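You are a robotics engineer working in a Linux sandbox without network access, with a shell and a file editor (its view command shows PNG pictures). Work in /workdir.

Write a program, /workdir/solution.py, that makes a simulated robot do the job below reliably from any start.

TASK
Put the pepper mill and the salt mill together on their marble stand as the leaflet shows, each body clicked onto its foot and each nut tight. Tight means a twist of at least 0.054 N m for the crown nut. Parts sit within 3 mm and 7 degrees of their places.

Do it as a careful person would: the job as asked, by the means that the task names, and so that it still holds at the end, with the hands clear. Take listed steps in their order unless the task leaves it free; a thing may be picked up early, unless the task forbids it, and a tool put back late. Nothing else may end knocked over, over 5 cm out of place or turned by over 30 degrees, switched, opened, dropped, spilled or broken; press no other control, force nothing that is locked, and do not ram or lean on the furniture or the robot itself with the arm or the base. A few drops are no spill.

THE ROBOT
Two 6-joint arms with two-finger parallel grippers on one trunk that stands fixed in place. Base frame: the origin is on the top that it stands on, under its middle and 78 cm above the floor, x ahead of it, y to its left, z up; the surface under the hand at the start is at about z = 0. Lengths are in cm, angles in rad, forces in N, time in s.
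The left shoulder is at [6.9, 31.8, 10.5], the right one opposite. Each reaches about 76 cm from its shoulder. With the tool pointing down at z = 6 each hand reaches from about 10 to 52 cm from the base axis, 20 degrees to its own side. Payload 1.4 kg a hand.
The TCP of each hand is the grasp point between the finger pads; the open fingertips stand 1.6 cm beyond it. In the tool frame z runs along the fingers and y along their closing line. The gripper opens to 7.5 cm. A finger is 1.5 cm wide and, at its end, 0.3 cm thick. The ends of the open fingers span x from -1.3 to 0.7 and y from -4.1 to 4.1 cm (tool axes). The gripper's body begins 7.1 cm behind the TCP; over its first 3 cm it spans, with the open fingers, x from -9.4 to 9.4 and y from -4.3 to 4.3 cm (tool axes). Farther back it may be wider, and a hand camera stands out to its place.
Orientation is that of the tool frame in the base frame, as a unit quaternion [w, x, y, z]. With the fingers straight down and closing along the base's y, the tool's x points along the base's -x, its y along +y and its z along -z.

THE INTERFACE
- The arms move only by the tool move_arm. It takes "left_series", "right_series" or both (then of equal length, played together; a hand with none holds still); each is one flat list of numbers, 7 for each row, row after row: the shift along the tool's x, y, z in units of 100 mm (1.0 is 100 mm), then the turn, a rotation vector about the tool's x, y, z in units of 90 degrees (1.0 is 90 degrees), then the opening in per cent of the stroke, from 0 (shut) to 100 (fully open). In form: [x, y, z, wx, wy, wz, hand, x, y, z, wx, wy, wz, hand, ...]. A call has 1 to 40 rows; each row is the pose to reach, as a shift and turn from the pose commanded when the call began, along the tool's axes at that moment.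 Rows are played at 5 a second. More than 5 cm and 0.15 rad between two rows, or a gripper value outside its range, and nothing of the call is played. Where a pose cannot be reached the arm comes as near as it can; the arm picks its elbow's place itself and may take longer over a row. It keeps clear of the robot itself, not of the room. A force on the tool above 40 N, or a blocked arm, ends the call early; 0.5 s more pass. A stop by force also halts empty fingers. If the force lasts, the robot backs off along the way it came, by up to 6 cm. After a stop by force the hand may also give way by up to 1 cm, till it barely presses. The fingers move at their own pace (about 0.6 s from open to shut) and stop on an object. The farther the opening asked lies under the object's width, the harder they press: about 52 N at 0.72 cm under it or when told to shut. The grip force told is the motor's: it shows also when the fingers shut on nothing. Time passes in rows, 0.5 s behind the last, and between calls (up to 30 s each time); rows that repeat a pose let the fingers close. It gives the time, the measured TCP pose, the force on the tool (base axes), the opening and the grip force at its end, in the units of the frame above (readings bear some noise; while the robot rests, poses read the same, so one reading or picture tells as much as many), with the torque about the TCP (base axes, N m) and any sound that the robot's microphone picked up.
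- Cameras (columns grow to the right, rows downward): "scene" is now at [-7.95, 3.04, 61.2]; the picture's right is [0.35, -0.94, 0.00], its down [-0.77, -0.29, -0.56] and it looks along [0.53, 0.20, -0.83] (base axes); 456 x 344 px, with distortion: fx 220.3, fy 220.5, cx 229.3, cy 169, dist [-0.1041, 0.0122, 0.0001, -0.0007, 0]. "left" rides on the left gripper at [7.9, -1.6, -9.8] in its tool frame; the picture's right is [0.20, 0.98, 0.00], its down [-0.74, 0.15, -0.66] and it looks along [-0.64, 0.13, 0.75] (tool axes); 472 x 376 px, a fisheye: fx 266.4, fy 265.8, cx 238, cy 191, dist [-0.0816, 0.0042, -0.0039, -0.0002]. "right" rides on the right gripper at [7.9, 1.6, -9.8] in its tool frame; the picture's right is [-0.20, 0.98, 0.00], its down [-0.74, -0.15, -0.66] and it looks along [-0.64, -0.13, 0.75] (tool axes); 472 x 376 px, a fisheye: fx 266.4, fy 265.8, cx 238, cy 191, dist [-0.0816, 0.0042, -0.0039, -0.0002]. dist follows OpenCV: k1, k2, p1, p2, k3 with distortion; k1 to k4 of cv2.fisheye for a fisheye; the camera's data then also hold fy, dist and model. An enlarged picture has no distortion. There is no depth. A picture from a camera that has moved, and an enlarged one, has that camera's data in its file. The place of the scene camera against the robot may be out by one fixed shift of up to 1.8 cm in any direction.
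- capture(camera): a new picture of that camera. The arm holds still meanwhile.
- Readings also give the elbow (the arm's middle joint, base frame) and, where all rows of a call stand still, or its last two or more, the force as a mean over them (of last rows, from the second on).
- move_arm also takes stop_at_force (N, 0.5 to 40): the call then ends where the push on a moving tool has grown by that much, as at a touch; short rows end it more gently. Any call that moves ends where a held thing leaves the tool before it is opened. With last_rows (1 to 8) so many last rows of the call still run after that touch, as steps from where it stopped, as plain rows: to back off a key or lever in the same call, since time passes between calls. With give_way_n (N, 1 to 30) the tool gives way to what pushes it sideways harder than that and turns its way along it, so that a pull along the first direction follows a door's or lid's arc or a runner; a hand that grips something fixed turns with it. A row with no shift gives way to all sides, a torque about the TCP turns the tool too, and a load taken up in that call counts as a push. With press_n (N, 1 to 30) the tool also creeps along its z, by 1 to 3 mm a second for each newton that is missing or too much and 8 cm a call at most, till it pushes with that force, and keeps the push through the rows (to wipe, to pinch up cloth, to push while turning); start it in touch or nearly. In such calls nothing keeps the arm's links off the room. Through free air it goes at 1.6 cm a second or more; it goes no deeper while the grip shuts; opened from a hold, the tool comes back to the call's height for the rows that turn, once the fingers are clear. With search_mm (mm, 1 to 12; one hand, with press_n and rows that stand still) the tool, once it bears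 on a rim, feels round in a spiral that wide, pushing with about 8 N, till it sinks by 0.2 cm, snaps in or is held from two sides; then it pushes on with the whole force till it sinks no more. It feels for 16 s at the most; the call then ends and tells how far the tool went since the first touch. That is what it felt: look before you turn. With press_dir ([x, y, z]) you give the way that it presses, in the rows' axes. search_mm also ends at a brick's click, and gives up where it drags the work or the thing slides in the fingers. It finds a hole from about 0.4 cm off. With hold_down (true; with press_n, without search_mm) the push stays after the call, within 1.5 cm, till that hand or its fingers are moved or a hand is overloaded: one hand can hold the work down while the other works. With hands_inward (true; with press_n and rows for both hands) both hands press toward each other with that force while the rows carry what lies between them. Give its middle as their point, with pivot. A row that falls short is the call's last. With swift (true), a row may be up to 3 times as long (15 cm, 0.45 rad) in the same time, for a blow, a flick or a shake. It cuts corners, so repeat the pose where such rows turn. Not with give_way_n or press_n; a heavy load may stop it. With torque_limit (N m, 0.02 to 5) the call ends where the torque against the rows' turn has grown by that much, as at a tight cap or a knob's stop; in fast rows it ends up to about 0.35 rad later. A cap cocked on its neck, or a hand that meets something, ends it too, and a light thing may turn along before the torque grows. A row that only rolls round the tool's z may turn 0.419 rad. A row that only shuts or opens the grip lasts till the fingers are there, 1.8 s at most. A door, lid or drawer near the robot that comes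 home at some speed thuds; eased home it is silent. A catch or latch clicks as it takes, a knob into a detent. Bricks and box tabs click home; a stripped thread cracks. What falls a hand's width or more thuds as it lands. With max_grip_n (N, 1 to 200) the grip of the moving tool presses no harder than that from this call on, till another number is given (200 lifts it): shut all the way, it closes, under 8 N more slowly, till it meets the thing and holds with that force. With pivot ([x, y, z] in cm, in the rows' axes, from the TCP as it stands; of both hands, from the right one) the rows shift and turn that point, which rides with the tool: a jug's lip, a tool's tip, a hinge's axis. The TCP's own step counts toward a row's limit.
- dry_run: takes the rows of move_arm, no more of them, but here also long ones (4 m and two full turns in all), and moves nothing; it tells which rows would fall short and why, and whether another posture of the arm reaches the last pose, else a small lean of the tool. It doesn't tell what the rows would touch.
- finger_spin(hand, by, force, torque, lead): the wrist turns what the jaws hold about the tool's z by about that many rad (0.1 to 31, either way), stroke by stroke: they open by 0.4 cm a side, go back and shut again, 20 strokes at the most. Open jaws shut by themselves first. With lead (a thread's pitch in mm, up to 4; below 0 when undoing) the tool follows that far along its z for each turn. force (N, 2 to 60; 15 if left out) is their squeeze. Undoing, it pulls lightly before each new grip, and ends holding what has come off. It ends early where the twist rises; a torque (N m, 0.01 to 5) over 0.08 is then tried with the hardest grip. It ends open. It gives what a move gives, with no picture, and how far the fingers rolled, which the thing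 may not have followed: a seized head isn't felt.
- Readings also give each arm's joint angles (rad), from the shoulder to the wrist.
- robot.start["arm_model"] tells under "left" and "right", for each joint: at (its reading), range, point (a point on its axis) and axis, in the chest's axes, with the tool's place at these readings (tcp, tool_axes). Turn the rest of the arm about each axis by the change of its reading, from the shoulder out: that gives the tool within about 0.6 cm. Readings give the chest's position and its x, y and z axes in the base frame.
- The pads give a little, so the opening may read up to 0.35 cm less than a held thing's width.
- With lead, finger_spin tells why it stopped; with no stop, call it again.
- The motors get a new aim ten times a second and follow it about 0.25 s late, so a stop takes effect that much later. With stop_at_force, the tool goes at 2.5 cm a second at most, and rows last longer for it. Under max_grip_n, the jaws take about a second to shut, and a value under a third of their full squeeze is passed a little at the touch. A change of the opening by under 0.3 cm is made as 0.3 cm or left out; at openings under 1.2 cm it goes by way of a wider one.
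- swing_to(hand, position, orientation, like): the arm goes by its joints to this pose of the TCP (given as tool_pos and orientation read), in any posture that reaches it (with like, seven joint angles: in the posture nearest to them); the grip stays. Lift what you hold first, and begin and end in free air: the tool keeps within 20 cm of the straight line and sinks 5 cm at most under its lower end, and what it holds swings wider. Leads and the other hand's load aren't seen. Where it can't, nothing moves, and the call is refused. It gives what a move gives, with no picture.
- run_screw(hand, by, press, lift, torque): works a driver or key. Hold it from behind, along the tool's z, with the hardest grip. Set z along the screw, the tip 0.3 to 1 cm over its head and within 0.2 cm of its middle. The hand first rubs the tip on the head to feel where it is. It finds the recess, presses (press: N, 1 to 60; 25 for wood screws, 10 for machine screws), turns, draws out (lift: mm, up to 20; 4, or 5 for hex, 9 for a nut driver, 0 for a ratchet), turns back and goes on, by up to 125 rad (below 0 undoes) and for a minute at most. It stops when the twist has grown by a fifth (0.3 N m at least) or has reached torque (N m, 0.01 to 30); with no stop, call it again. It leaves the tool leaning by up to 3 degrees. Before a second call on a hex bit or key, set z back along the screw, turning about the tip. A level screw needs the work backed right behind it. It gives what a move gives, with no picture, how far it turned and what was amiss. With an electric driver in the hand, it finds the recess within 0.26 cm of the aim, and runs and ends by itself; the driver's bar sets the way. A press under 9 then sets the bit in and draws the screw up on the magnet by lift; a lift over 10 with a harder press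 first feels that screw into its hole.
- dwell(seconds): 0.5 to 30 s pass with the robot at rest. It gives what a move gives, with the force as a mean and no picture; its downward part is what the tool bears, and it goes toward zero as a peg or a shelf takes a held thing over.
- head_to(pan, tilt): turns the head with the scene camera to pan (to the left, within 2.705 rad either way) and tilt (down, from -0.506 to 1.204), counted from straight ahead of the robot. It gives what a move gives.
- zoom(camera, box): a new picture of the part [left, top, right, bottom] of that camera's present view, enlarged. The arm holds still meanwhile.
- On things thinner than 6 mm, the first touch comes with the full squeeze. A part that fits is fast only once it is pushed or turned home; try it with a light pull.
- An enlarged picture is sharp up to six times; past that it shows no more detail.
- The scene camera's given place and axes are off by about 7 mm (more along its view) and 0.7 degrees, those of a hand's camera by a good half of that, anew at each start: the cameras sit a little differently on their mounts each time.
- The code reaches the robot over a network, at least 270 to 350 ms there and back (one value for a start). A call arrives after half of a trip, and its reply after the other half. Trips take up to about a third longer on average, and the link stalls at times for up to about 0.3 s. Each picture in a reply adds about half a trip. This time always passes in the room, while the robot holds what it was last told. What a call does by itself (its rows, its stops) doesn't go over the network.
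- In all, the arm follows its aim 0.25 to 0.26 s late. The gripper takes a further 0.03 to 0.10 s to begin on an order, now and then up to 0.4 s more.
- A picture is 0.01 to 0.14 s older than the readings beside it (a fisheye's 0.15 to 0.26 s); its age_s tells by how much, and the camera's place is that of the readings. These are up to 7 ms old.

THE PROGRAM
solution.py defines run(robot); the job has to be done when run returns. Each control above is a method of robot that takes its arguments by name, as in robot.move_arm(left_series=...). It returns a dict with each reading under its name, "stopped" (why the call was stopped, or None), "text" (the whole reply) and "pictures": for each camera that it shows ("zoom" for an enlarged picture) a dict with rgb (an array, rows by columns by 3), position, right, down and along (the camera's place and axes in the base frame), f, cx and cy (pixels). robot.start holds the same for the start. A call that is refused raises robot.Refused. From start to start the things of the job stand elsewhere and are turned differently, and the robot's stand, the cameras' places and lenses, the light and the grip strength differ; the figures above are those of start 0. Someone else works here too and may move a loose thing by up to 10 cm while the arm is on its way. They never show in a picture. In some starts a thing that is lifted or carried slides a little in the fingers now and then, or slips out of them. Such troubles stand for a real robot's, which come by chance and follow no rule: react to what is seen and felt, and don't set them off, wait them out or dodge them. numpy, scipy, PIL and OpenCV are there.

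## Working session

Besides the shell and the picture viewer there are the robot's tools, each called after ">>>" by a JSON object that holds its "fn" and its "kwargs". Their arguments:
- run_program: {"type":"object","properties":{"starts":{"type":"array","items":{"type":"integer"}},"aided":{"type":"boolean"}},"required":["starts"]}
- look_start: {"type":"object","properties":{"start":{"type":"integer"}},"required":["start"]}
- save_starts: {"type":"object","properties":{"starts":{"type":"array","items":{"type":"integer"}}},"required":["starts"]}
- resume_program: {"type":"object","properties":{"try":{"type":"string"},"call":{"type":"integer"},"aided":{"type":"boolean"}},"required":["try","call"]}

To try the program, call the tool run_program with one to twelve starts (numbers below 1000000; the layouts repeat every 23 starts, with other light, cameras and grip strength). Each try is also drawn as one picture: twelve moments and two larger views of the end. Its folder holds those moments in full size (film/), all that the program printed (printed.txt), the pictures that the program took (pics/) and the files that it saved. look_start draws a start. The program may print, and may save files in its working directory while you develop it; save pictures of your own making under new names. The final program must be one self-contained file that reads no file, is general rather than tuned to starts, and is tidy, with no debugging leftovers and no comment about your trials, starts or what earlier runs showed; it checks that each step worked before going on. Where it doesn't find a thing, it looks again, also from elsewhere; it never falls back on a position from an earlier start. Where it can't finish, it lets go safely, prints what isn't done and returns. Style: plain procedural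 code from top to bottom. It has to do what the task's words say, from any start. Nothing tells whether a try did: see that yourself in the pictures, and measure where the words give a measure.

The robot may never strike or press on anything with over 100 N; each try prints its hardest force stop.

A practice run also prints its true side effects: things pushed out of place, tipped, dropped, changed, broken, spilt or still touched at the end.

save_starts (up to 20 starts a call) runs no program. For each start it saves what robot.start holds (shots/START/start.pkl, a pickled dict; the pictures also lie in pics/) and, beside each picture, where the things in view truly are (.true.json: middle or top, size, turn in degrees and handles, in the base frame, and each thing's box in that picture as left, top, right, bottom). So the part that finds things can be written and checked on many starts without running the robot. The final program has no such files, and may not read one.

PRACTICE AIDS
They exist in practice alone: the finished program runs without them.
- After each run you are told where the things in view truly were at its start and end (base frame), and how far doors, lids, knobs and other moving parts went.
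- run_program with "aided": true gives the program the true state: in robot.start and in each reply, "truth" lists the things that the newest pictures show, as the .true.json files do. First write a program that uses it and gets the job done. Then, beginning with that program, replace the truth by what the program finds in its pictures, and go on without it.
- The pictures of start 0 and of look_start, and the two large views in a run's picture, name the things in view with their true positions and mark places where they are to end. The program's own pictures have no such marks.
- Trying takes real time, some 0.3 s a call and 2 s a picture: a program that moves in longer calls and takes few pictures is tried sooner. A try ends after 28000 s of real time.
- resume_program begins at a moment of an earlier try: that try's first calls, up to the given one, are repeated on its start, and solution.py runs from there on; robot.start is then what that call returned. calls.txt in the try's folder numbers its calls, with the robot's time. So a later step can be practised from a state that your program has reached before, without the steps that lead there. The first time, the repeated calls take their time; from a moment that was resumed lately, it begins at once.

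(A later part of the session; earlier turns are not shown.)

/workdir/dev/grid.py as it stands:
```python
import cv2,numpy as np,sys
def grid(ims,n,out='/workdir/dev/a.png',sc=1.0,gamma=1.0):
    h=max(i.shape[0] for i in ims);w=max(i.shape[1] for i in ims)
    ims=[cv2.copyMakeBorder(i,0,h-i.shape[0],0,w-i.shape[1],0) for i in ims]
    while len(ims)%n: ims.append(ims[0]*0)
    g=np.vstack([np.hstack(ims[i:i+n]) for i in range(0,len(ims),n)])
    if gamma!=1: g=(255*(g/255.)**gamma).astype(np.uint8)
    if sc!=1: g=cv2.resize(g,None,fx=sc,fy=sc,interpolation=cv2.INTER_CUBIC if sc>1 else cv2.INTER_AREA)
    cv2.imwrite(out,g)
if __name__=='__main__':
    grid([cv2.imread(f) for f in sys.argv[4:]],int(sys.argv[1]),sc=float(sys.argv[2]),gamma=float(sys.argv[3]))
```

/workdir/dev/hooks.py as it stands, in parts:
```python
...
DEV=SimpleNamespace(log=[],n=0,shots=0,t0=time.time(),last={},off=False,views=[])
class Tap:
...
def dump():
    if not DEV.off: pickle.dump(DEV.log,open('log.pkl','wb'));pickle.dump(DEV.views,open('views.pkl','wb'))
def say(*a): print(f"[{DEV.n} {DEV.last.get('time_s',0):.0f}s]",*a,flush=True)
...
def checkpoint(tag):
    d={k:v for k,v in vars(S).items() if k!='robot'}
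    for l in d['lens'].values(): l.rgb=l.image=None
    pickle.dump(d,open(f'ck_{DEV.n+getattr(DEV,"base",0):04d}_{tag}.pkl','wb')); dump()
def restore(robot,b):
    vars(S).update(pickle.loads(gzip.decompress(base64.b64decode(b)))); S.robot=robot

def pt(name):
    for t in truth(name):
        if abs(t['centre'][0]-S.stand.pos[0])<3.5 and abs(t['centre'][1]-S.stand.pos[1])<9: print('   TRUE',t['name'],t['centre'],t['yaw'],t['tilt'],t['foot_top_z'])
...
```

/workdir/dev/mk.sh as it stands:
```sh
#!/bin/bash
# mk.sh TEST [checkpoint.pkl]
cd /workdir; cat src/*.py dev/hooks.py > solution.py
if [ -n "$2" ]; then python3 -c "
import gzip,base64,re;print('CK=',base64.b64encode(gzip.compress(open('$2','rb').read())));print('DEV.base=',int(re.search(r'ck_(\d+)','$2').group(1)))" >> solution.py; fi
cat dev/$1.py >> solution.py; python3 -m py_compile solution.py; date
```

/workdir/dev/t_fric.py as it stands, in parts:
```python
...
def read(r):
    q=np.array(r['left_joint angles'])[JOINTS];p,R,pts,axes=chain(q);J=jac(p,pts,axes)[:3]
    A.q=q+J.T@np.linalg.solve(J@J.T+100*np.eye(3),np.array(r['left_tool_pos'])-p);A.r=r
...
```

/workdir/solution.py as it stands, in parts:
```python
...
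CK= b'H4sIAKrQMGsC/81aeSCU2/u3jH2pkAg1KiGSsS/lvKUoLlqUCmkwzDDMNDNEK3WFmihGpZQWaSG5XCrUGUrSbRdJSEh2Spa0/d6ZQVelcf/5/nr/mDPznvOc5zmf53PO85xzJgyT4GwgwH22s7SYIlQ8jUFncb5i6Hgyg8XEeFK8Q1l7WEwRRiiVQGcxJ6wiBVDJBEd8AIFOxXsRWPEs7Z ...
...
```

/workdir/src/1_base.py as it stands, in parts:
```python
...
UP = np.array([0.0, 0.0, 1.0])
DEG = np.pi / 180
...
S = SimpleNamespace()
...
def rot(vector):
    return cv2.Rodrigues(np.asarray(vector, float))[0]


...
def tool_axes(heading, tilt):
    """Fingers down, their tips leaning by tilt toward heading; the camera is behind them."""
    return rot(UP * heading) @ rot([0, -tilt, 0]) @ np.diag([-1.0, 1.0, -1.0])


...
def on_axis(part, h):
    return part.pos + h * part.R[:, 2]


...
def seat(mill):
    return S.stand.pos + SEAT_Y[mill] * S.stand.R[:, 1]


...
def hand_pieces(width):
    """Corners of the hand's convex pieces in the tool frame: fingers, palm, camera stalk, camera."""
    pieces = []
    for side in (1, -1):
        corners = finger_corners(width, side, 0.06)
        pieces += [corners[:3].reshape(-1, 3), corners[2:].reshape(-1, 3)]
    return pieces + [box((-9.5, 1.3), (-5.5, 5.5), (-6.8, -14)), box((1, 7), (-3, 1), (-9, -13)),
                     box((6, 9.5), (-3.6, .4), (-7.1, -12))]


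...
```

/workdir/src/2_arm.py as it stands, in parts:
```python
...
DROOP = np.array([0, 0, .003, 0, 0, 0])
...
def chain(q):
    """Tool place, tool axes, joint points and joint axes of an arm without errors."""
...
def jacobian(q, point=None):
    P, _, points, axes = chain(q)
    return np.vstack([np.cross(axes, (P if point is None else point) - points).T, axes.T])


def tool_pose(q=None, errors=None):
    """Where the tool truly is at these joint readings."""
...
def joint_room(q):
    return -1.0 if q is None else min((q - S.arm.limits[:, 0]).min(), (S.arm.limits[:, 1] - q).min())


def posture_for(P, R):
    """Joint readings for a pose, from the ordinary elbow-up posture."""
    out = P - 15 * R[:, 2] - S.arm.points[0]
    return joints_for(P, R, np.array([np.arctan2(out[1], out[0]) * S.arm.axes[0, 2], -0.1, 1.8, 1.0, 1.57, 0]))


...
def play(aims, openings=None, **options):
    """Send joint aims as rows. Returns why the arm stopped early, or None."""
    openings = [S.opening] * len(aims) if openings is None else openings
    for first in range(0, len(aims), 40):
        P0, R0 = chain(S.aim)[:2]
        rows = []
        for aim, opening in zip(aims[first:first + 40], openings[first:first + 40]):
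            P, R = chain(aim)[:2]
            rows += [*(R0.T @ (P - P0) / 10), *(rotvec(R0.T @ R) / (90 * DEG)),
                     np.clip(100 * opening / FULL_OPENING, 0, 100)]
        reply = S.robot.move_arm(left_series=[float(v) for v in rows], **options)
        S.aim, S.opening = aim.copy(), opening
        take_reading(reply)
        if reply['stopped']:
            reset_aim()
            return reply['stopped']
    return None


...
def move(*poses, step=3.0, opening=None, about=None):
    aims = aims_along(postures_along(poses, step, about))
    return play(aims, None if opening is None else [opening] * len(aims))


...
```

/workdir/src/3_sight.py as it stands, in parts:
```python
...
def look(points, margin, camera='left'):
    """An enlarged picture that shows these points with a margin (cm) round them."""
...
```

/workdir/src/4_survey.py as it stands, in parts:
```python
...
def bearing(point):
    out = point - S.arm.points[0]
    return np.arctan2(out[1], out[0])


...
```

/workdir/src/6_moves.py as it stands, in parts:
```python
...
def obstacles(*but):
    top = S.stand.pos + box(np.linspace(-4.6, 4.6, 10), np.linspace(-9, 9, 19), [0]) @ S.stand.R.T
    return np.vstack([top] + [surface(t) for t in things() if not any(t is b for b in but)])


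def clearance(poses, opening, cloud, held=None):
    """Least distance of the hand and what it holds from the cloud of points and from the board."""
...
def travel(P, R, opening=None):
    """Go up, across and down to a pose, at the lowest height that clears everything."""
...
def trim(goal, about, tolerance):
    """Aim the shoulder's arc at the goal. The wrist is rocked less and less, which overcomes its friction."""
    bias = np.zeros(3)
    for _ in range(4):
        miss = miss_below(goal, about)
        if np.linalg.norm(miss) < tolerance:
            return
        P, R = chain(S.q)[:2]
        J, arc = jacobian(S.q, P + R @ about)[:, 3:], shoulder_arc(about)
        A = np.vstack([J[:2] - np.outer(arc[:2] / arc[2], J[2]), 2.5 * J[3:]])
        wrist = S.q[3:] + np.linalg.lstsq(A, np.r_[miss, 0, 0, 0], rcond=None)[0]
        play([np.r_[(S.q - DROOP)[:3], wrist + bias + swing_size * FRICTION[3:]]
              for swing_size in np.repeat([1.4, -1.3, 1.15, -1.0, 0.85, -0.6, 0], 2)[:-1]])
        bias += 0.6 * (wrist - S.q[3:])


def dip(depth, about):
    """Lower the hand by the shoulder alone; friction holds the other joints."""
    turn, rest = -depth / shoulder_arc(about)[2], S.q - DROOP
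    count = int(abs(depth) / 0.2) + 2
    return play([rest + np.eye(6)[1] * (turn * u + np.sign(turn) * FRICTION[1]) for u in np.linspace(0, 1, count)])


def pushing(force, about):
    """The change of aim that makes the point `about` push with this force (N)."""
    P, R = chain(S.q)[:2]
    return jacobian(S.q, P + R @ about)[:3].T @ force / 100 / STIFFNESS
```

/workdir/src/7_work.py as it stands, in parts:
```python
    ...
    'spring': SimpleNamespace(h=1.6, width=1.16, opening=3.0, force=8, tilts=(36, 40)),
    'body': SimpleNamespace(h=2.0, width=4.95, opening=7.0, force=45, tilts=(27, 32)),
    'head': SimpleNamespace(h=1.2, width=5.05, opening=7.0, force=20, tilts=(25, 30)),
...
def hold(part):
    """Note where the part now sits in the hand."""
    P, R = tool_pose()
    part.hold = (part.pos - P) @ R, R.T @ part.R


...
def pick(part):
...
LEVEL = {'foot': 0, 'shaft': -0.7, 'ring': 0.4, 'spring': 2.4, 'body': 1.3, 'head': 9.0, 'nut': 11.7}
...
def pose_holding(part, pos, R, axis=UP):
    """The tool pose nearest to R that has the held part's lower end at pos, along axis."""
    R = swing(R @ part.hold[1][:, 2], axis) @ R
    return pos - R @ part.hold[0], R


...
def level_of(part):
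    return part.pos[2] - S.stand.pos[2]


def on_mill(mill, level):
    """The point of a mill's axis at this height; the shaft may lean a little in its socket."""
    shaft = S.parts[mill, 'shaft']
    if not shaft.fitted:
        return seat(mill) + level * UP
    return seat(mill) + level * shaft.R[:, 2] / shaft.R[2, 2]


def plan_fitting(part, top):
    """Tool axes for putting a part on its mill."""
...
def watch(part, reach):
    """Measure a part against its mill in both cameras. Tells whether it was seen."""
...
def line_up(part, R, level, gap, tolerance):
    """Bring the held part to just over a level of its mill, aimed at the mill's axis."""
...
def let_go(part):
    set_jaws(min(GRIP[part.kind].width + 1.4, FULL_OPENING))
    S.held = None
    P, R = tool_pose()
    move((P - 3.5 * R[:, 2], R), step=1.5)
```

>>> {"fn": "resume_program", "kwargs": {"try": "011_start0", "call": 85, "aided": true}}

```text
start 0: the program crashed; ended at 448 s after 121 calls; force stops 0; side effects: none; picture: runs/015_start0/film.png
truly, at the start (base frame, cm): pepper mill foot middle [35.0, 51.2, 4.6], turned -90.0 degrees; silver cone shaft middle [44.5, 43.9, 10.6], turned -91.0 degrees; silver burr ring middle [26.0, 59.7, 4.9], turned -90.0 degrees; mill spring middle [28.5, 53.7, 5.0], turned -90.0 degrees; pepper mill head middle [43.5, 59.4, 5.3], turned -90.0 degrees; salt mill foot middle [26.5, 15.7, 4.6], turned -90.0 degrees; white cone shaft middle [35.7, 15.0, 10.6], turned -90.0 degrees; white burr ring middle [26.5, 24.7, 4.9], turned -90.0 degrees; mill spring middle [28.5, 48.2, 5.0], turned -90.0 degrees; salt mill head middle [35.0, 59.4, 5.3], turned -90.0 degrees; pepper mill body middle [43.5, 51.2, 7.7], turned -90.0 degrees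; crown nut middle [23.3, 53.7, 4.4], turned -90.0 degrees; salt mill body middle [43.5, 15.0, 7.7], turned -90.0 degrees; crown nut middle [23.3, 48.2, 4.4], turned -90.0 degrees; potato piece middle [40.7, -33.4, 3.4], turned -87.0 degrees; potato piece middle [45.7, -33.1, 3.7], turned -82.0 degrees
truly, at the end (base frame, cm): pepper mill foot middle [39.4, 35.0, 6.6], turned -111.0 degrees; silver cone shaft middle [39.5, 35.0, 11.8], turned -90.0 degrees; silver burr ring middle [39.4, 35.0, 7.3], turned 133.0 degrees; mill spring middle [39.5, 35.1, 8.9], turned 179.0 degrees; pepper mill head middle [43.5, 59.4, 5.3], turned -90.0 degrees; salt mill foot middle [26.5, 15.7, 4.6], turned -90.0 degrees; white cone shaft middle [35.7, 15.0, 10.6], turned -90.0 degrees; white burr ring middle [26.5, 24.7, 4.9], turned -90.0 degrees; mill spring middle [28.5, 48.2, 5.0], turned -90.0 degrees; salt mill head middle [35.0, 59.4, 5.3], turned -90.0 degrees; pepper mill body middle [43.5, 51.2, 7.7], turned -90.0 degrees; salt mill body middle [43.5, 15.0, 7.7], turned -90.0 degrees; potato piece middle [40.7, -33.4, 3.4], turned -87.0 degrees; potato piece middle [45.7, -33.1, 3.7], turned -82.0 degrees; potato piece middle [43.9, -31.0, 2.3], turned -92.0 degrees; marble mill stand middle [39.5, 30.2, 4.8], turned -90.0 degrees
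.11  0.07  0.07] L 1.24 off [-0.02  0.02] lean [2.  0.6] rod [1.2 0.5] s 0.81
   TRUE silver cone shaft [39.5, 35.0, 11.8] -90.0 0 [4.8, 18.8]
   TRUE silver burr ring [39.3, 35.0, 8.2] 133.0 2 [6.8, 9.5]
[86 373s] watch ring d [-0.11  0.01  0.08] L 1.32 off [-0.12  0.04] lean [2.  0.3] rod [0.5 0.3] s 0.46
   TRUE silver cone shaft [39.5, 35.0, 11.8] -90.0 0 [4.8, 18.8]
   TRUE silver burr ring [39.4, 35.0, 7.3] 133.0 0 [6.0, 8.6]
[88 382s] sight spring moved [-0.25 -0.59  0.05] z 0.05 sup 0.83 off [-0.04 -0.44 -2.42]
[90 384s] sight spring moved [ 0.3   0.09 -0.01] z 0.04 sup 0.75 off [0.48 0.12 0.03]
[92 386s] sight spring moved [ 0.06 -0.12 -0.02] z 0.02 sup 0.75 off [ 0.22 -0.19 -0.04]
[93 391s] trim [ 0.23 -0.18] -> [ 0.04 -0.06] 1
[95 396s] == width 1.08 heading -22.379003955738764
[98 403s] watch spring d [0.25 0.16 0.26] L 15.09 off [0.26 0.37] lean [-0.3  0.4] rod [-0.  0.] s 0.69
   TRUE mill spring [39.7, 35.4, 22.0] 179.0 1 [20.6, 23.4]
[101 407s] watch spring d [ 0.11 -0.01  0.18] L 13.67 off [0.02 0.08] lean [-0.7  0.8] rod [-0.3 -0. ] s 0.62
[105 423s] trim [-0.12 -0.11] -> [-0.04  0.04] 4
[107 423s] watch spring d [-0.09 -0.13 -0.17] L 13.48 off [-0.12 -0.18] lean [-0.3  1.1] rod [-0.4 -0.1] s 0.79
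[109 432s] trim [0.07 0.17] -> [ 0.03 -0.  ] 2
[111 432s] watch spring d [-0.01  0.01  0.03] L 13.52 off [-0.07 -0.  ] lean [-0.5  0.9] rod [-0.4 -0.1] s 0.74
[114 435s] watch spring d [ 0.01 -0.06 -0.01] L 12.81 off [0.09 0.07] lean [1.1 1.3] rod [-0.5 -0.2] s 0.77
[117 441s] watch spring d [-0.07  0.16 -0.4 ] L 2.57 off [-0.1   0.26] lean [ 0.7 -0.5] rod [-0.3  0.1] s 0.66
   TRUE mill spring [39.4, 35.2, 9.8] 179.0 1 [8.4, 11.2]
[121 446s] watch spring d [-0.08 -0.1  -0.65] L 1.92 off [-0.17  0.16] lean [-0.7  0.1] rod [-0.4  0.2] s 0.79
   TRUE mill spring [39.5, 35.1, 8.9] 179.0 0 [7.5, 10.3]
Traceback (most recent call last):
  File "solution.py", line 1308, in run
    R=tool_axes(bearing(b.pos),t*DEG);travel(b.pos*[1,1,0]+UP*z+rot(UP*bearing(b.pos))@[4,0,0],R);look(on_axis(b,6),4)
                                      ~~~~~~^^^^^^^^^^^^^^^^^^^^^^^^^^^^^^^^^^^^^^^^^^^^^^^^^^^^^
  File "solution.py", line 967, in travel
    raise Trouble('there is no free way for the hand')
<run_path>.Trouble: there is no free way for the hand
```

```bash
cd /workdir; head -58 runs/015_start0/printed.txt | cut -c1-170; ls runs/015_start0/*.pkl;  python3 dev/grid.py 4 0.55 1 $(ls runs/015_start0/fit_*.jpg | awk 'NR==9||NR==10||NR==25||NR==26') runs/015_start0/fit_0{086,111}_*.jpg
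```

```text
[2 190s] sight shaft moved [-0.56 -0.31  0.05] z 0.04 sup 0.83 off [ 3.11 -1.23 -2.23]
[4 193s] sight shaft moved [ 0.14 -0.11  0.  ] z 0.04 sup 0.67 off [ 0.22 -0.22 -0.32]
[6 195s] sight shaft moved [ 0.01 -0.02  0.02] z 0.06 sup 0.67 off [ 0.19 -0.01 -0.12]
[7 200s] trim [ 0.19 -0.02] -> [ 0.08 -0.05] 1
[10 207s] == width 0.5 heading -16.767313908775595
[13 209s] watch shaft d [ 0.36  0.25 -0.01] L 2.49 off [0.05 0.26] lean [-0.3  0.6] rod [-0.3  0.6] s 0.72
   TRUE silver cone shaft [39.5, 35.3, 14.9] -91.0 1 [7.9, 21.9]
[16 212s] watch shaft d [-0.05 -0.1  -0.03] L 0.41 off [-0.31  0.03] lean [1.1 0.1] rod [1.1 0.1] s 0.69
[19 225s] trim [ 0.36 -0.02] -> [-0.02  0.01] 3
[21 225s] watch shaft d [-0.08 -0.05  0.03] L 0.52 off [ 0.01 -0.04] lean [0.7 0.3] rod [0.7 0.3] s 0.71
[25 241s] trim [0.06 0.05] -> [ 0.08 -0.01] 4
[27 241s] watch shaft d [ 0.01 -0.03 -0.07] L 0.46 off [ 0. -0.] lean [0.5 0.4] rod [0.5 0.4] s 0.71
[31 256s] trim [0.06 0.02] -> [-0.   -0.08] 4
[33 256s] watch shaft d [0.03 0.05 0.02] L 0.49 off [0.09 0.15] lean [ 0.1 -0.1] rod [ 0.1 -0.1] s 0.72
[37 272s] trim [-0.03 -0.13] -> [ 0.07 -0.06] 4
[39 272s] watch shaft d [ 0.01 -0.07  0.01] L 0.48 off [0.01 0.01] lean [0.4 0.5] rod [0.4 0.5] s 0.71
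[42 277s] watch shaft d [ 0.07 -0.06  0.  ] L -0.74 off [0.01 0.01] lean [2. 1.] rod [2. 1.] s 0.76
   TRUE silver cone shaft [39.7, 35.1, 11.8] -89.0 2 [4.8, 18.8]
[46 282s] watch shaft d [ 0.   -0.01 -0.11] L -0.84 off [ 0.01 -0.  ] lean [-0.1 -0.2] rod [-0.1 -0.2] s 0.8
   TRUE silver cone shaft [39.5, 35.0, 11.8] -89.0 0 [4.8, 18.8]
[48 293s] sight ring moved [-0.33 -0.51  0.09] z 0.09 sup 0.86 off [-0.16 -0.36 -2.23]
[50 296s] sight ring moved [ 0.29 -0.08  0.02] z 0.11 sup 0.89 off [ 0.29 -0.02 -0.07]
[52 304s] trim [ 0.3  -0.01] -> [-0.07 -0.06] 2
[54 308s] == width 3.11 heading -21.560482962359256
[58 319s] watch ring d [0.26 0.25 0.2 ] L 14.79 off [-0.08  0.29] lean [0.7 0.1] rod [ 0.3 -0. ] s 0.98
   TRUE silver cone shaft [39.5, 35.0, 11.8] -89.0 0 [4.8, 18.8]
   TRUE silver burr ring [39.4, 35.3, 21.6] 132.0 0 [20.3, 22.9]
[61 324s] watch ring d [ 0.16 -0.09 -0.18] L 2.67 off [-0.09 -0.12] lean [0.5 0.5] rod [0.8 0.3] s 0.81
[64 328s] watch ring d [ 0.01 -0.05 -0.1 ] L 2.0 off [-0.23  0.01] lean [ 1.  -0.5] rod [0.9 0.2] s 0.77
[67 331s] watch ring d [ 0.05 -0.21  0.02] L 2.02 off [-0.16 -0.13] lean [ 0.7 -0.2] rod [1.  0.2] s 0.74
[71 347s] trim [0.16 0.13] -> [-0.05  0.01] 4
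[73 347s] watch ring d [-0.04  0.14  0.04] L 2.1 off [0.02 0.14] lean [-0.  -0.2] rod [1.2 0.1] s 0.81
[77 363s] trim [-0.01 -0.13] -> [-0.04 -0.04] 4
[79 363s] watch ring d [ 0.01 -0.08 -0.01] L 2.16 off [ 0.07 -0.03] lean [-0.   0.6] rod [1.2 0.2] s 0.81
[82 367s] watch ring d [-0.11  0.07  0.07] L 1.24 off [-0.02  0.02] lean [2.  0.6] rod [1.2 0.5] s 0.81
   TRUE silver cone shaft [39.5, 35.0, 11.8] -90.0 0 [4.8, 18.8]
   TRUE silver burr ring [39.3, 35.0, 8.2] 133.0 2 [6.8, 9.5]
[86 373s] watch ring d [-0.11  0.01  0.08] L 1.32 off [-0.12  0.04] lean [2.  0.3] rod [0.5 0.3] s 0.46
   TRUE silver cone shaft [39.5, 35.0, 11.8] -90.0 0 [4.8, 18.8]
   TRUE silver burr ring [39.4, 35.0, 7.3] 133.0 0 [6.0, 8.6]
[88 382s] sight spring moved [-0.25 -0.59  0.05] z 0.05 sup 0.83 off [-0.04 -0.44 -2.42]
[90 384s] sight spring moved [ 0.3   0.09 -0.01] z 0.04 sup 0.75 off [0.48 0.12 0.03]
[92 386s] sight spring moved [ 0.06 -0.12 -0.02] z 0.02 sup 0.75 off [ 0.22 -0.19 -0.04]
[93 391s] trim [ 0.23 -0.18] -> [ 0.04 -0.06] 1
[95 396s] == width 1.08 heading -22.379003955738764
[98 403s] watch spring d [0.25 0.16 0.26] L 15.09 off [0.26 0.37] lean [-0.3  0.4] rod [-0.  0.] s 0.69
   TRUE mill spring [39.7, 35.4, 22.0] 179.0 1 [20.6, 23.4]
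[101 407s] watch spring d [ 0.11 -0.01  0.18] L 13.67 off [0.02 0.08] lean [-0.7  0.8] rod [-0.3 -0. ] s 0.62
[105 423s] trim [-0.12 -0.11] -> [-0.04  0.04] 4
[107 423s] watch spring d [-0.09 -0.13 -0.17] L 13.48 off [-0.12 -0.18] lean [-0.3  1.1] rod [-0.4 -0.1] s 0.79
[109 432s] trim [0.07 0.17] -> [ 0.03 -0.  ] 2
[111 432s] watch spring d [-0.01  0.01  0.03] L 13.52 off [-0.07 -0.  ] lean [-0.5  0.9] rod [-0.4 -0.1] s 0.74
[114 435s] watch spring d [ 0.01 -0.06 -0.01] L 12.81 off [0.09 0.07] lean [1.1 1.3] rod [-0.5 -0.2] s 0.77
[117 441s] watch spring d [-0.07  0.16 -0.4 ] L 2.57 off [-0.1   0.26] lean [ 0.7 -0.5] rod [-0.3  0.1] s 0.66
   TRUE mill spring [39.4, 35.2, 9.8] 179.0 1 [8.4, 11.2]
[121 446s] watch spring d [-0.08 -0.1  -0.65] L 1.92 off [-0.17  0.16] lean [-0.7  0.1] rod [-0.4  0.2] s 0.79
   TRUE mill spring [39.5, 35.1, 8.9] 179.0 0 [7.5, 10.3]
Traceback (most recent call last):
runs/015_start0/ck_0131_shaft.pkl
runs/015_start0/ck_0171_ring.pkl
runs/015_start0/ck_0199_sp.pkl
runs/015_start0/ck_0206_spring.pkl
runs/015_start0/log.pkl
runs/015_start0/views.pkl
```

View /workdir/dev/a.png

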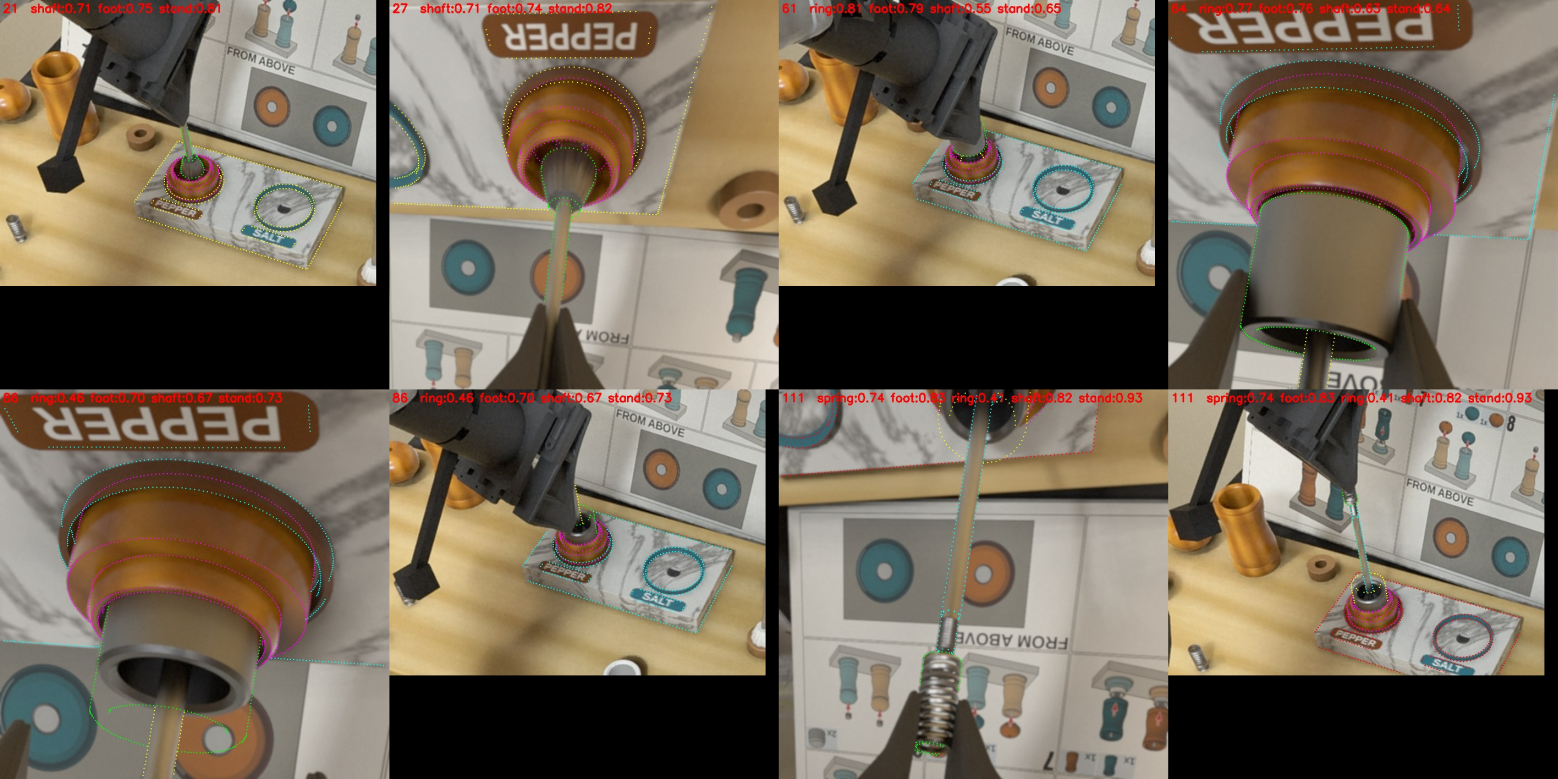

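```bash
cd /workdir
sed -i "s/LEVEL = .*/LEVEL = {'foot': 0, 'shaft': -0.8, 'ring': 0.4, 'spring': 1.9, 'body': 1.3, 'head': 9.0, 'nut': 11.7}/" src/7_work.py
cat > dev/t_d.py <<'E'
def gate(part,R,level,gap,tol,depth):
    line_up(part,R,level,gap,tol);dip(level_of(part)-level+depth,part.hold[0]);watch(part,.3)
def start(kind,top,name):
    part=S.parts['pepper',kind];pick(part);R=plan_fitting(part,top);say('== width',S.width,'heading',np.arctan2(-R[1,0],-R[0,0])/DEG)
    travel(*pose_holding(part,on_mill('pepper',top),R));watch(part,.7);pt(name);return part,R
def run(robot):
    restore(Tap(robot),CK)
    try:
        for k in ('ring','spring'): S.parts['pepper',k].pos=seat('pepper')+UP*LEVEL[k];S.parts['pepper',k].R=np.eye(3)
        b=S.parts['pepper','body'];n=0
        for turn,t,z in itertools.product((90,75,60,45),(5,10,15),(17,15,13)):
            R=tool_axes(bearing(b.pos)+turn*DEG,t*DEG);P=b.pos+R@[-.001,0,0];c=R@S.mount.pos;P=np.r_[(b.pos-c+rot(UP*(bearing(b.pos)+turn*DEG))@[1.8,0,0]*-1)[:2],z]
            if joint_room(posture_for(P,R))>.03 and clearance([(P,R)],3,obstacles())>1:
                say(turn,t,z);travel(P,R,3);look(on_axis(b,6),2.5);break
        part,R=start('body',14.5,'body');checkpoint('bd')
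        move(pose_holding(part,on_mill('pepper',12),R),step=1);watch(part,.3)
        line_up(part,R,11,.4,.08)
        for L in (10,9,8,6,4.5,3):
            move(pose_holding(part,on_mill('pepper',L),R),step=.7);watch(part,.3);pt('body');pt('shaft')
        line_up(part,R,1.9,.5,.1);checkpoint('bd2')
        dip(level_of(part)-1.5,part.hold[0]);watch(part,.3);pt('body')
        base=S.q-DROOP
        for F in (6,10,14,18,22,26,30):
            play([base+pushing(-UP*F,part.hold[0])]*3);say(F,tool_pose()[0],DEV.last['left_wrist_force'])
            if 'click' in S.text: break
        watch(part,.3);pt('body');let_go(part);watch(part,.3);pt('');part.fitted=True;checkpoint('body')
    finally: dump()
import itertools
E
dev/mk.sh t_d runs/015_start0/ck_0206_spring.pkl
```

```text
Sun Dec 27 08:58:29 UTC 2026
```

>>> {"fn": "resume_program", "kwargs": {"try": "015_start0", "call": 206, "aided": true}}

```text
start 0: the program crashed; ended at 574 s after 65 calls; force stops 0; side effects: peppermill body is still touched; peppermill shaft is still touched; picture: runs/016_start0/film.png
truly, at the start (base frame, cm): pepper mill foot middle [35.0, 51.2, 4.6], turned -90.0 degrees; silver cone shaft middle [44.5, 43.9, 10.6], turned -91.0 degrees; silver burr ring middle [26.0, 59.7, 4.9], turned -90.0 degrees; mill spring middle [28.5, 53.7, 5.0], turned -90.0 degrees; pepper mill head middle [43.5, 59.4, 5.3], turned -90.0 degrees; salt mill foot middle [26.5, 15.7, 4.6], turned -90.0 degrees; white cone shaft middle [35.7, 15.0, 10.6], turned -90.0 degrees; white burr ring middle [26.5, 24.7, 4.9], turned -90.0 degrees; mill spring middle [28.5, 48.2, 5.0], turned -90.0 degrees; salt mill head middle [35.0, 59.4, 5.3], turned -90.0 degrees; pepper mill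 body middle [43.5, 51.2, 7.7], turned -90.0 degrees; crown nut middle [23.3, 53.7, 4.4], turned -90.0 degrees; salt mill body middle [43.5, 15.0, 7.7], turned -90.0 degrees; crown nut middle [23.3, 48.2, 4.4], turned -90.0 degrees; potato piece middle [40.7, -33.4, 3.4], turned -87.0 degrees; potato piece middle [45.7, -33.1, 3.7], turned -82.0 degrees
truly, at the end (base frame, cm): pepper mill foot middle [39.5, 35.0, 6.5], turned -111.0 degrees; silver cone shaft middle [39.6, 35.0, 11.8], turned -90.0 degrees; pepper mill head middle [43.5, 59.4, 5.3], turned -90.0 degrees; salt mill foot middle [26.5, 15.7, 4.6], turned -90.0 degrees; white cone shaft middle [35.7, 15.0, 10.6], turned -90.0 degrees; white burr ring middle [26.5, 24.7, 4.9], turned -90.0 degrees; mill spring middle [28.5, 48.2, 5.0], turned -90.0 degrees; pepper mill body middle [39.7, 35.0, 12.2], turned 159.0 degrees; salt mill body middle [43.5, 15.0, 7.7], turned -90.0 degrees; marble mill stand middle [39.5, 30.2, 4.8], turned -90.0 degrees; potato piece middle [40.7, -33.4, 3.4], turned -87.0 degrees; bamboo block middle [34.5, 37.2, 2.4], turned -90.0 degrees; potato piece middle [45.7, -33.1, 3.7], turned -82.0 degrees; potato piece middle [43.9, -31.0, 2.3], turned -92.0 degrees; potato piece middle [42.2, -35.7, 2.9], turned -97.0 degrees; wooden bowl middle [41.8, -37.9, 4.2], turned -90.0 degrees
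9 0.3] rod [-0.3  0.1] s 0.84
   TRUE pepper mill body [39.4, 35.0, 13.9] 159.0 1 [9.7, 18.0]
   TRUE silver cone shaft [39.5, 35.0, 11.8] -90.0 0 [4.8, 18.8]
[49 551s] watch body d [0.1  0.03 0.09] L 2.73 off [-0.13 -0.  ] lean [0.8 0.1] rod [-0.3 -0.1] s 0.85
   TRUE pepper mill body [39.4, 35.0, 12.4] 159.0 1 [8.2, 16.5]
   TRUE silver cone shaft [39.5, 35.0, 11.8] -90.0 0 [4.8, 18.8]
[52 555s] watch body d [-0.06 -0.02  0.02] L 2.64 off [0.11 0.05] lean [-0.2 -0.1] rod [-0.3  0.1] s 0.85
[55 559s] watch body d [ 0.02 -0.03  0.08] L 2.62 off [0.45 0.06] lean [-0.4 -0. ] rod [-0.1  0.6] s 0.85
   TRUE pepper mill body [39.9, 35.1, 12.3] 159.0 0 [8.2, 16.4]
[56 562s] 6 [39.   34.55 11.48] [-0.4, -0.8, 5.7]
[57 564s] 10 [38.93 34.56 11.43] [-0.8, 0.5, 9.1]
[58 566s] 14 [38.83 34.57 11.36] [-0.5, -0.5, 14.0]
[59 567s] 18 [38.67 34.53 11.27] [-0.4, 0.6, 18.0]
[60 568s] 22 [38.5  34.51 11.1 ] [-0.5, 0.6, 19.4]
[61 570s] 26 [38.39 34.47 10.71] [-0.4, 0.4, 22.8]
[62 572s] 30 [38.34 34.5  10.65] [-0.2, 1.0, 25.6]
[64 572s] watch body d [-0.17  0.1  -0.15] L 1.63 off [-0.53  0.08] lean [2.  0.4] rod [-0.1  0.3] s 0.8
   TRUE pepper mill body [39.7, 35.0, 12.2] 159.0 0 [8.1, 16.3]
REFUSED move_arm row 1 steps farther than a row can; nothing moved
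Traceback (most recent call last):
  File "solution.py", line 1316, in run
    watch(part,.3);pt('body');let_go(part);watch(part,.3);pt('');part.fitted=True;checkpoint('body')
                              ~~~~~~^^^^^^
  File "solution.py", line 1223, in let_go
    set_jaws(min(GRIP[part.kind].width + 1.4, FULL_OPENING))
    ~~~~~~~~^^^^^^^^^^^^^^^^^^^^^^^^^^^^^^^^^^^^^^^^^^^^^^^^
  File "solution.py", line 305, in set_jaws
    play([rest] * 3, [S.opening, opening, opening], **options)
    ~~~~^^^^^^^^^^^^^^^^^^^^^^^^^^^^^^^^^^^^^^^^^^^^^^^^^^^^^^
  File "solution.py", line 256, in play
    reply = S.robot.move_arm(left_series=[float(v) for v in rows], **options)
  File "solution.py", line 1235, in f
    try: r=getattr(s.r,n)(**k)
           ~~~~~~~~~~~~~~^^^^^
Refused: row 1 steps farther than a row can; nothing moved
```

```bash
cd /workdir; head -42 runs/016_start0/printed.txt | grep -v "cone shaft" | cut -c1-150; ls runs/016_start0/*.pkl;  P=$(ls runs/016_start0/pics/*.png); python3 dev/grid.py 4 0.55 1 $(ls runs/016_start0/fit_*.jpg | awk 'NR==1||NR==5||NR==6') $(ls runs/016_start0/fit_*.jpg | tail -6 | awk 'NR!=4') ; cp dev/a.png dev/b.png; python3 dev/grid.py 1 1 0.6 $(echo "$P" | head -1)
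```

```text
[2 458s] sight body moved [-0.68 -0.75 -0.21] z -0.21 sup 0.71 off [-0.61 -0.6  -7.72]
[4 462s] sight body moved [ 0.06 -0.08 -0.07] z -0.27 sup 0.87 off [ 0.16 -0.16  0.3 ]
[5 466s] trim [ 0.13 -0.18] -> [ 0.05 -0.04] 1
[8 472s] == width 4.89 heading -22.08405150191589
[11 480s] watch body d [0.28 0.09 0.17] L 14.64 off [0.03 0.17] lean [-0.5 -0.2] rod [0.2 0.1] s 0.89
   TRUE pepper mill body [39.5, 35.2, 24.3] 159.0 0 [20.1, 28.4]
[14 484s] watch body d [ 0.1   0.03 -0.03] L 11.55 off [-0.    0.08] lean [0.9 0.2] rod [0.  0.2] s 0.87
[17 497s] trim [-0.11 -0.11] -> [ 0.03 -0.02] 3
[19 497s] watch body d [-0.11 -0.18 -0.07] L 11.49 off [-0.23 -0.18] lean [1.1 0.9] rod [-0.1  0.1] s 0.88
[23 513s] trim [0.13 0.16] -> [-0.09  0.02] 4
[25 513s] watch body d [-0.   -0.01  0.06] L 11.59 off [-0.01 -0.05] lean [0.7 0.4] rod [-0.2  0.1] s 0.89
[29 529s] trim [-0.11  0.03] -> [-0.   -0.05] 4
[31 529s] watch body d [ 0.02 -0.05 -0.  ] L 11.58 off [-0.1  -0.03] lean [0.9 0.4] rod [-0.1  0.1] s 0.87
[34 533s] watch body d [ 0.05  0.15 -0.02] L 9.58 off [0.02 0.03] lean [1.2 0.2] rod [-0.2  0.2] s 0.86
   TRUE pepper mill body [39.5, 35.1, 19.2] 158.0 1 [15.1, 23.4]
[37 536s] watch body d [-0.1   0.01 -0.04] L 8.56 off [-0.19  0.1 ] lean [ 1.1 -0.2] rod [-0.2  0.3] s 0.86
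   TRUE pepper mill body [39.3, 35.2, 18.2] 159.0 1 [14.1, 22.4]
[40 540s] watch body d [0.09 0.03 0.01] L 7.63 off [-0.12  0.05] lean [ 1.  -0.1] rod [-0.2  0.4] s 0.85
   TRUE pepper mill body [39.4, 35.1, 17.3] 159.0 1 [13.1, 21.4]
[43 544s] watch body d [-0.02  0.    0.01] L 5.61 off [-0.18  0.02] lean [0.9 0.1] rod [-0.2  0.5] s 0.84
   TRUE pepper mill body [39.4, 35.1, 15.3] 159.0 1 [11.1, 19.4]
[46 548s] watch body d [-0.09 -0.03 -0.1 ] L 4.22 off [-0.21 -0.05] lean [0.9 0.3] rod [-0.3  0.1] s 0.84
   TRUE pepper mill body [39.4, 35.0, 13.9] 159.0 1 [9.7, 18.0]
[49 551s] watch body d [0.1  0.03 0.09] L 2.73 off [-0.13 -0.  ] lean [0.8 0.1] rod [-0.3 -0.1] s 0.85
   TRUE pepper mill body [39.4, 35.0, 12.4] 159.0 1 [8.2, 16.5]
[52 555s] watch body d [-0.06 -0.02  0.02] L 2.64 off [0.11 0.05] lean [-0.2 -0.1] rod [-0.3  0.1] s 0.85
[55 559s] watch body d [ 0.02 -0.03  0.08] L 2.62 off [0.45 0.06] lean [-0.4 -0. ] rod [-0.1  0.6] s 0.85
   TRUE pepper mill body [39.9, 35.1, 12.3] 159.0 0 [8.2, 16.4]
[56 562s] 6 [39.   34.55 11.48] [-0.4, -0.8, 5.7]
[57 564s] 10 [38.93 34.56 11.43] [-0.8, 0.5, 9.1]
[58 566s] 14 [38.83 34.57 11.36] [-0.5, -0.5, 14.0]
[59 567s] 18 [38.67 34.53 11.27] [-0.4, 0.6, 18.0]
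[60 568s] 22 [38.5  34.51 11.1 ] [-0.5, 0.6, 19.4]
[61 570s] 26 [38.39 34.47 10.71] [-0.4, 0.4, 22.8]
[62 572s] 30 [38.34 34.5  10.65] [-0.2, 1.0, 25.6]
[64 572s] watch body d [-0.17  0.1  -0.15] L 1.63 off [-0.53  0.08] lean [2.  0.4] rod [-0.1  0.3] s 0.8
runs/016_start0/ck_0217_bd.pkl
runs/016_start0/ck_0258_bd2.pkl
runs/016_start0/log.pkl
runs/016_start0/views.pkl
```

View /workdir/dev/b.png

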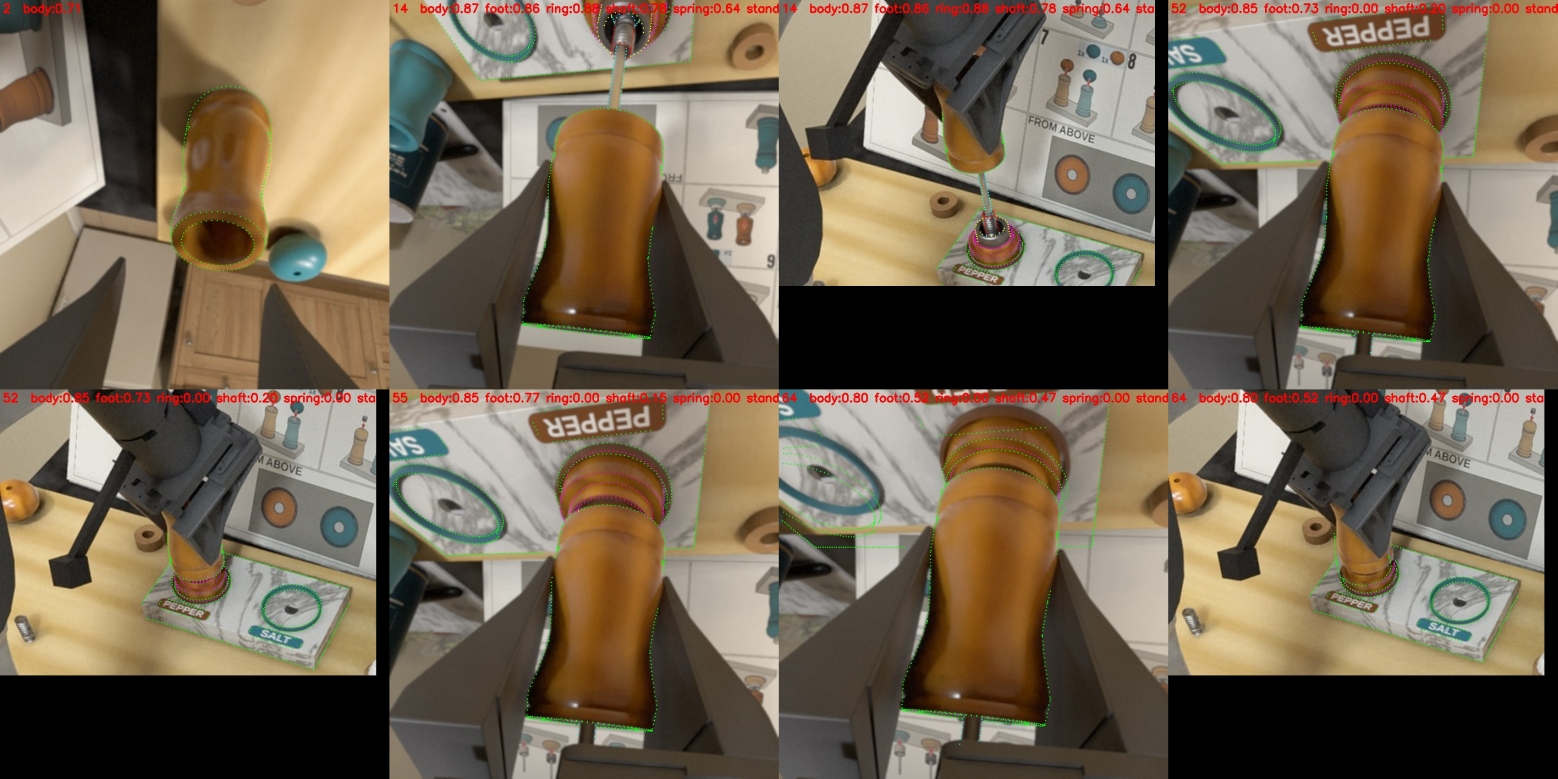

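View /workdir/dev/a.png

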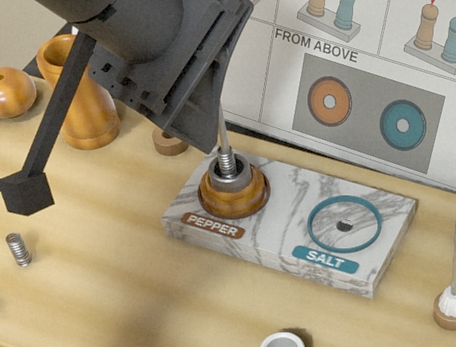

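```bash
cd /workdir
python3 - <<'E'
p='src/2_arm.py';s=open(p).read()
s=s.replace('''    openings = [S.opening] * len(aims) if openings is None else openings
    for first in range(0, len(aims), 40):
        P0, R0 = chain(S.aim)[:2]
        rows = []
        for aim, opening in zip(aims[first:first + 40], openings[first:first + 40]):
''','''    steps = []
    for last, aim, opening in zip([S.aim] + aims, aims, openings or [S.opening] * len(aims)):
        motion = jacobian(aim) @ (aim - last)
        count = int(max(np.linalg.norm(motion[:3]) / 4.7, np.linalg.norm(motion[3:]) / 0.142)) + 1
        steps += [(between, opening) for between in np.linspace(last, aim, count + 1)[1:]]
    for first in range(0, len(steps), 40):
        P0, R0 = chain(S.aim)[:2]
        rows = []
        for aim, opening in steps[first:first + 40]:
''')
open(p,'w').write(s)
p='src/1_base.py';s=open(p).read()
s=s.replace("(-6.8, -14))","(-6.3, -14))")
open(p,'w').write(s)
p='src/6_moves.py';s=open(p).read()
s=s.replace("    for _ in range(4):\n        miss = miss_below","    for _ in range(2):\n        miss = miss_below")
open(p,'w').write(s)
p='src/7_work.py';s=open(p).read()
s=s.replace("h=2.0, width=4.95, opening=7.0, force=45, tilts=(27, 32)","h=3.4, width=4.8, opening=7.0, force=45, tilts=(32, 36)")
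open(p,'w').write(s)
E
cat > dev/t_d.py <<'E'
def gate(part,R,level,gap,tol,depth):
    line_up(part,R,level,gap,tol);dip(level_of(part)-level+depth,part.hold[0]);watch(part,.3)
def start(kind,top,name):
    part=S.parts['pepper',kind];pick(part);R=plan_fitting(part,top);say('== width',S.width,'heading',np.arctan2(-R[1,0],-R[0,0])/DEG)
    travel(*pose_holding(part,on_mill('pepper',top),R));watch(part,.7);pt(name);return part,R
def end(part,name):
    let_go(part);part.pos=on_mill('pepper',LEVEL[part.kind]);part.R=np.eye(3);watch(part,.4);pt(name);part.fitted=True;checkpoint(part.kind)
def run(robot):
    restore(Tap(robot),CK)
    try:
        for k in ('ring','spring'): S.parts['pepper',k].pos=seat('pepper')+UP*LEVEL[k];S.parts['pepper',k].R=np.eye(3)
        part,R=start('body',14.3,'body')
        move(pose_holding(part,on_mill('pepper',3.5),R),step=1);watch(part,.3)
        line_up(part,R,1.9,.5,.12);checkpoint('bd2')
        dip(level_of(part)-1.5,part.hold[0]);watch(part,.3);pt('body')
        base=S.q-DROOP
        for F in (6,10,14,18,22,26,30):
            play([base+pushing(-UP*F,part.hold[0])]*3);say(F,tool_pose()[0],DEV.last['left_wrist_force'])
            if 'click' in S.text: break
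        watch(part,.3);pt('body');end(part,'')
        part,R=start('head',14.3,'head');gate(part,R,13.2,.4,.07,.5);pt('head');checkpoint('hd')
        move(pose_holding(part,on_mill('pepper',10),R),step=.7);watch(part,.3);pt('head');gate(part,R,9.5,.4,.12,.5);pt('head');end(part,'')
    finally: dump()
E
dev/mk.sh t_d runs/015_start0/ck_0206_spring.pkl
```

```text
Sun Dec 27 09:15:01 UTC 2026
```

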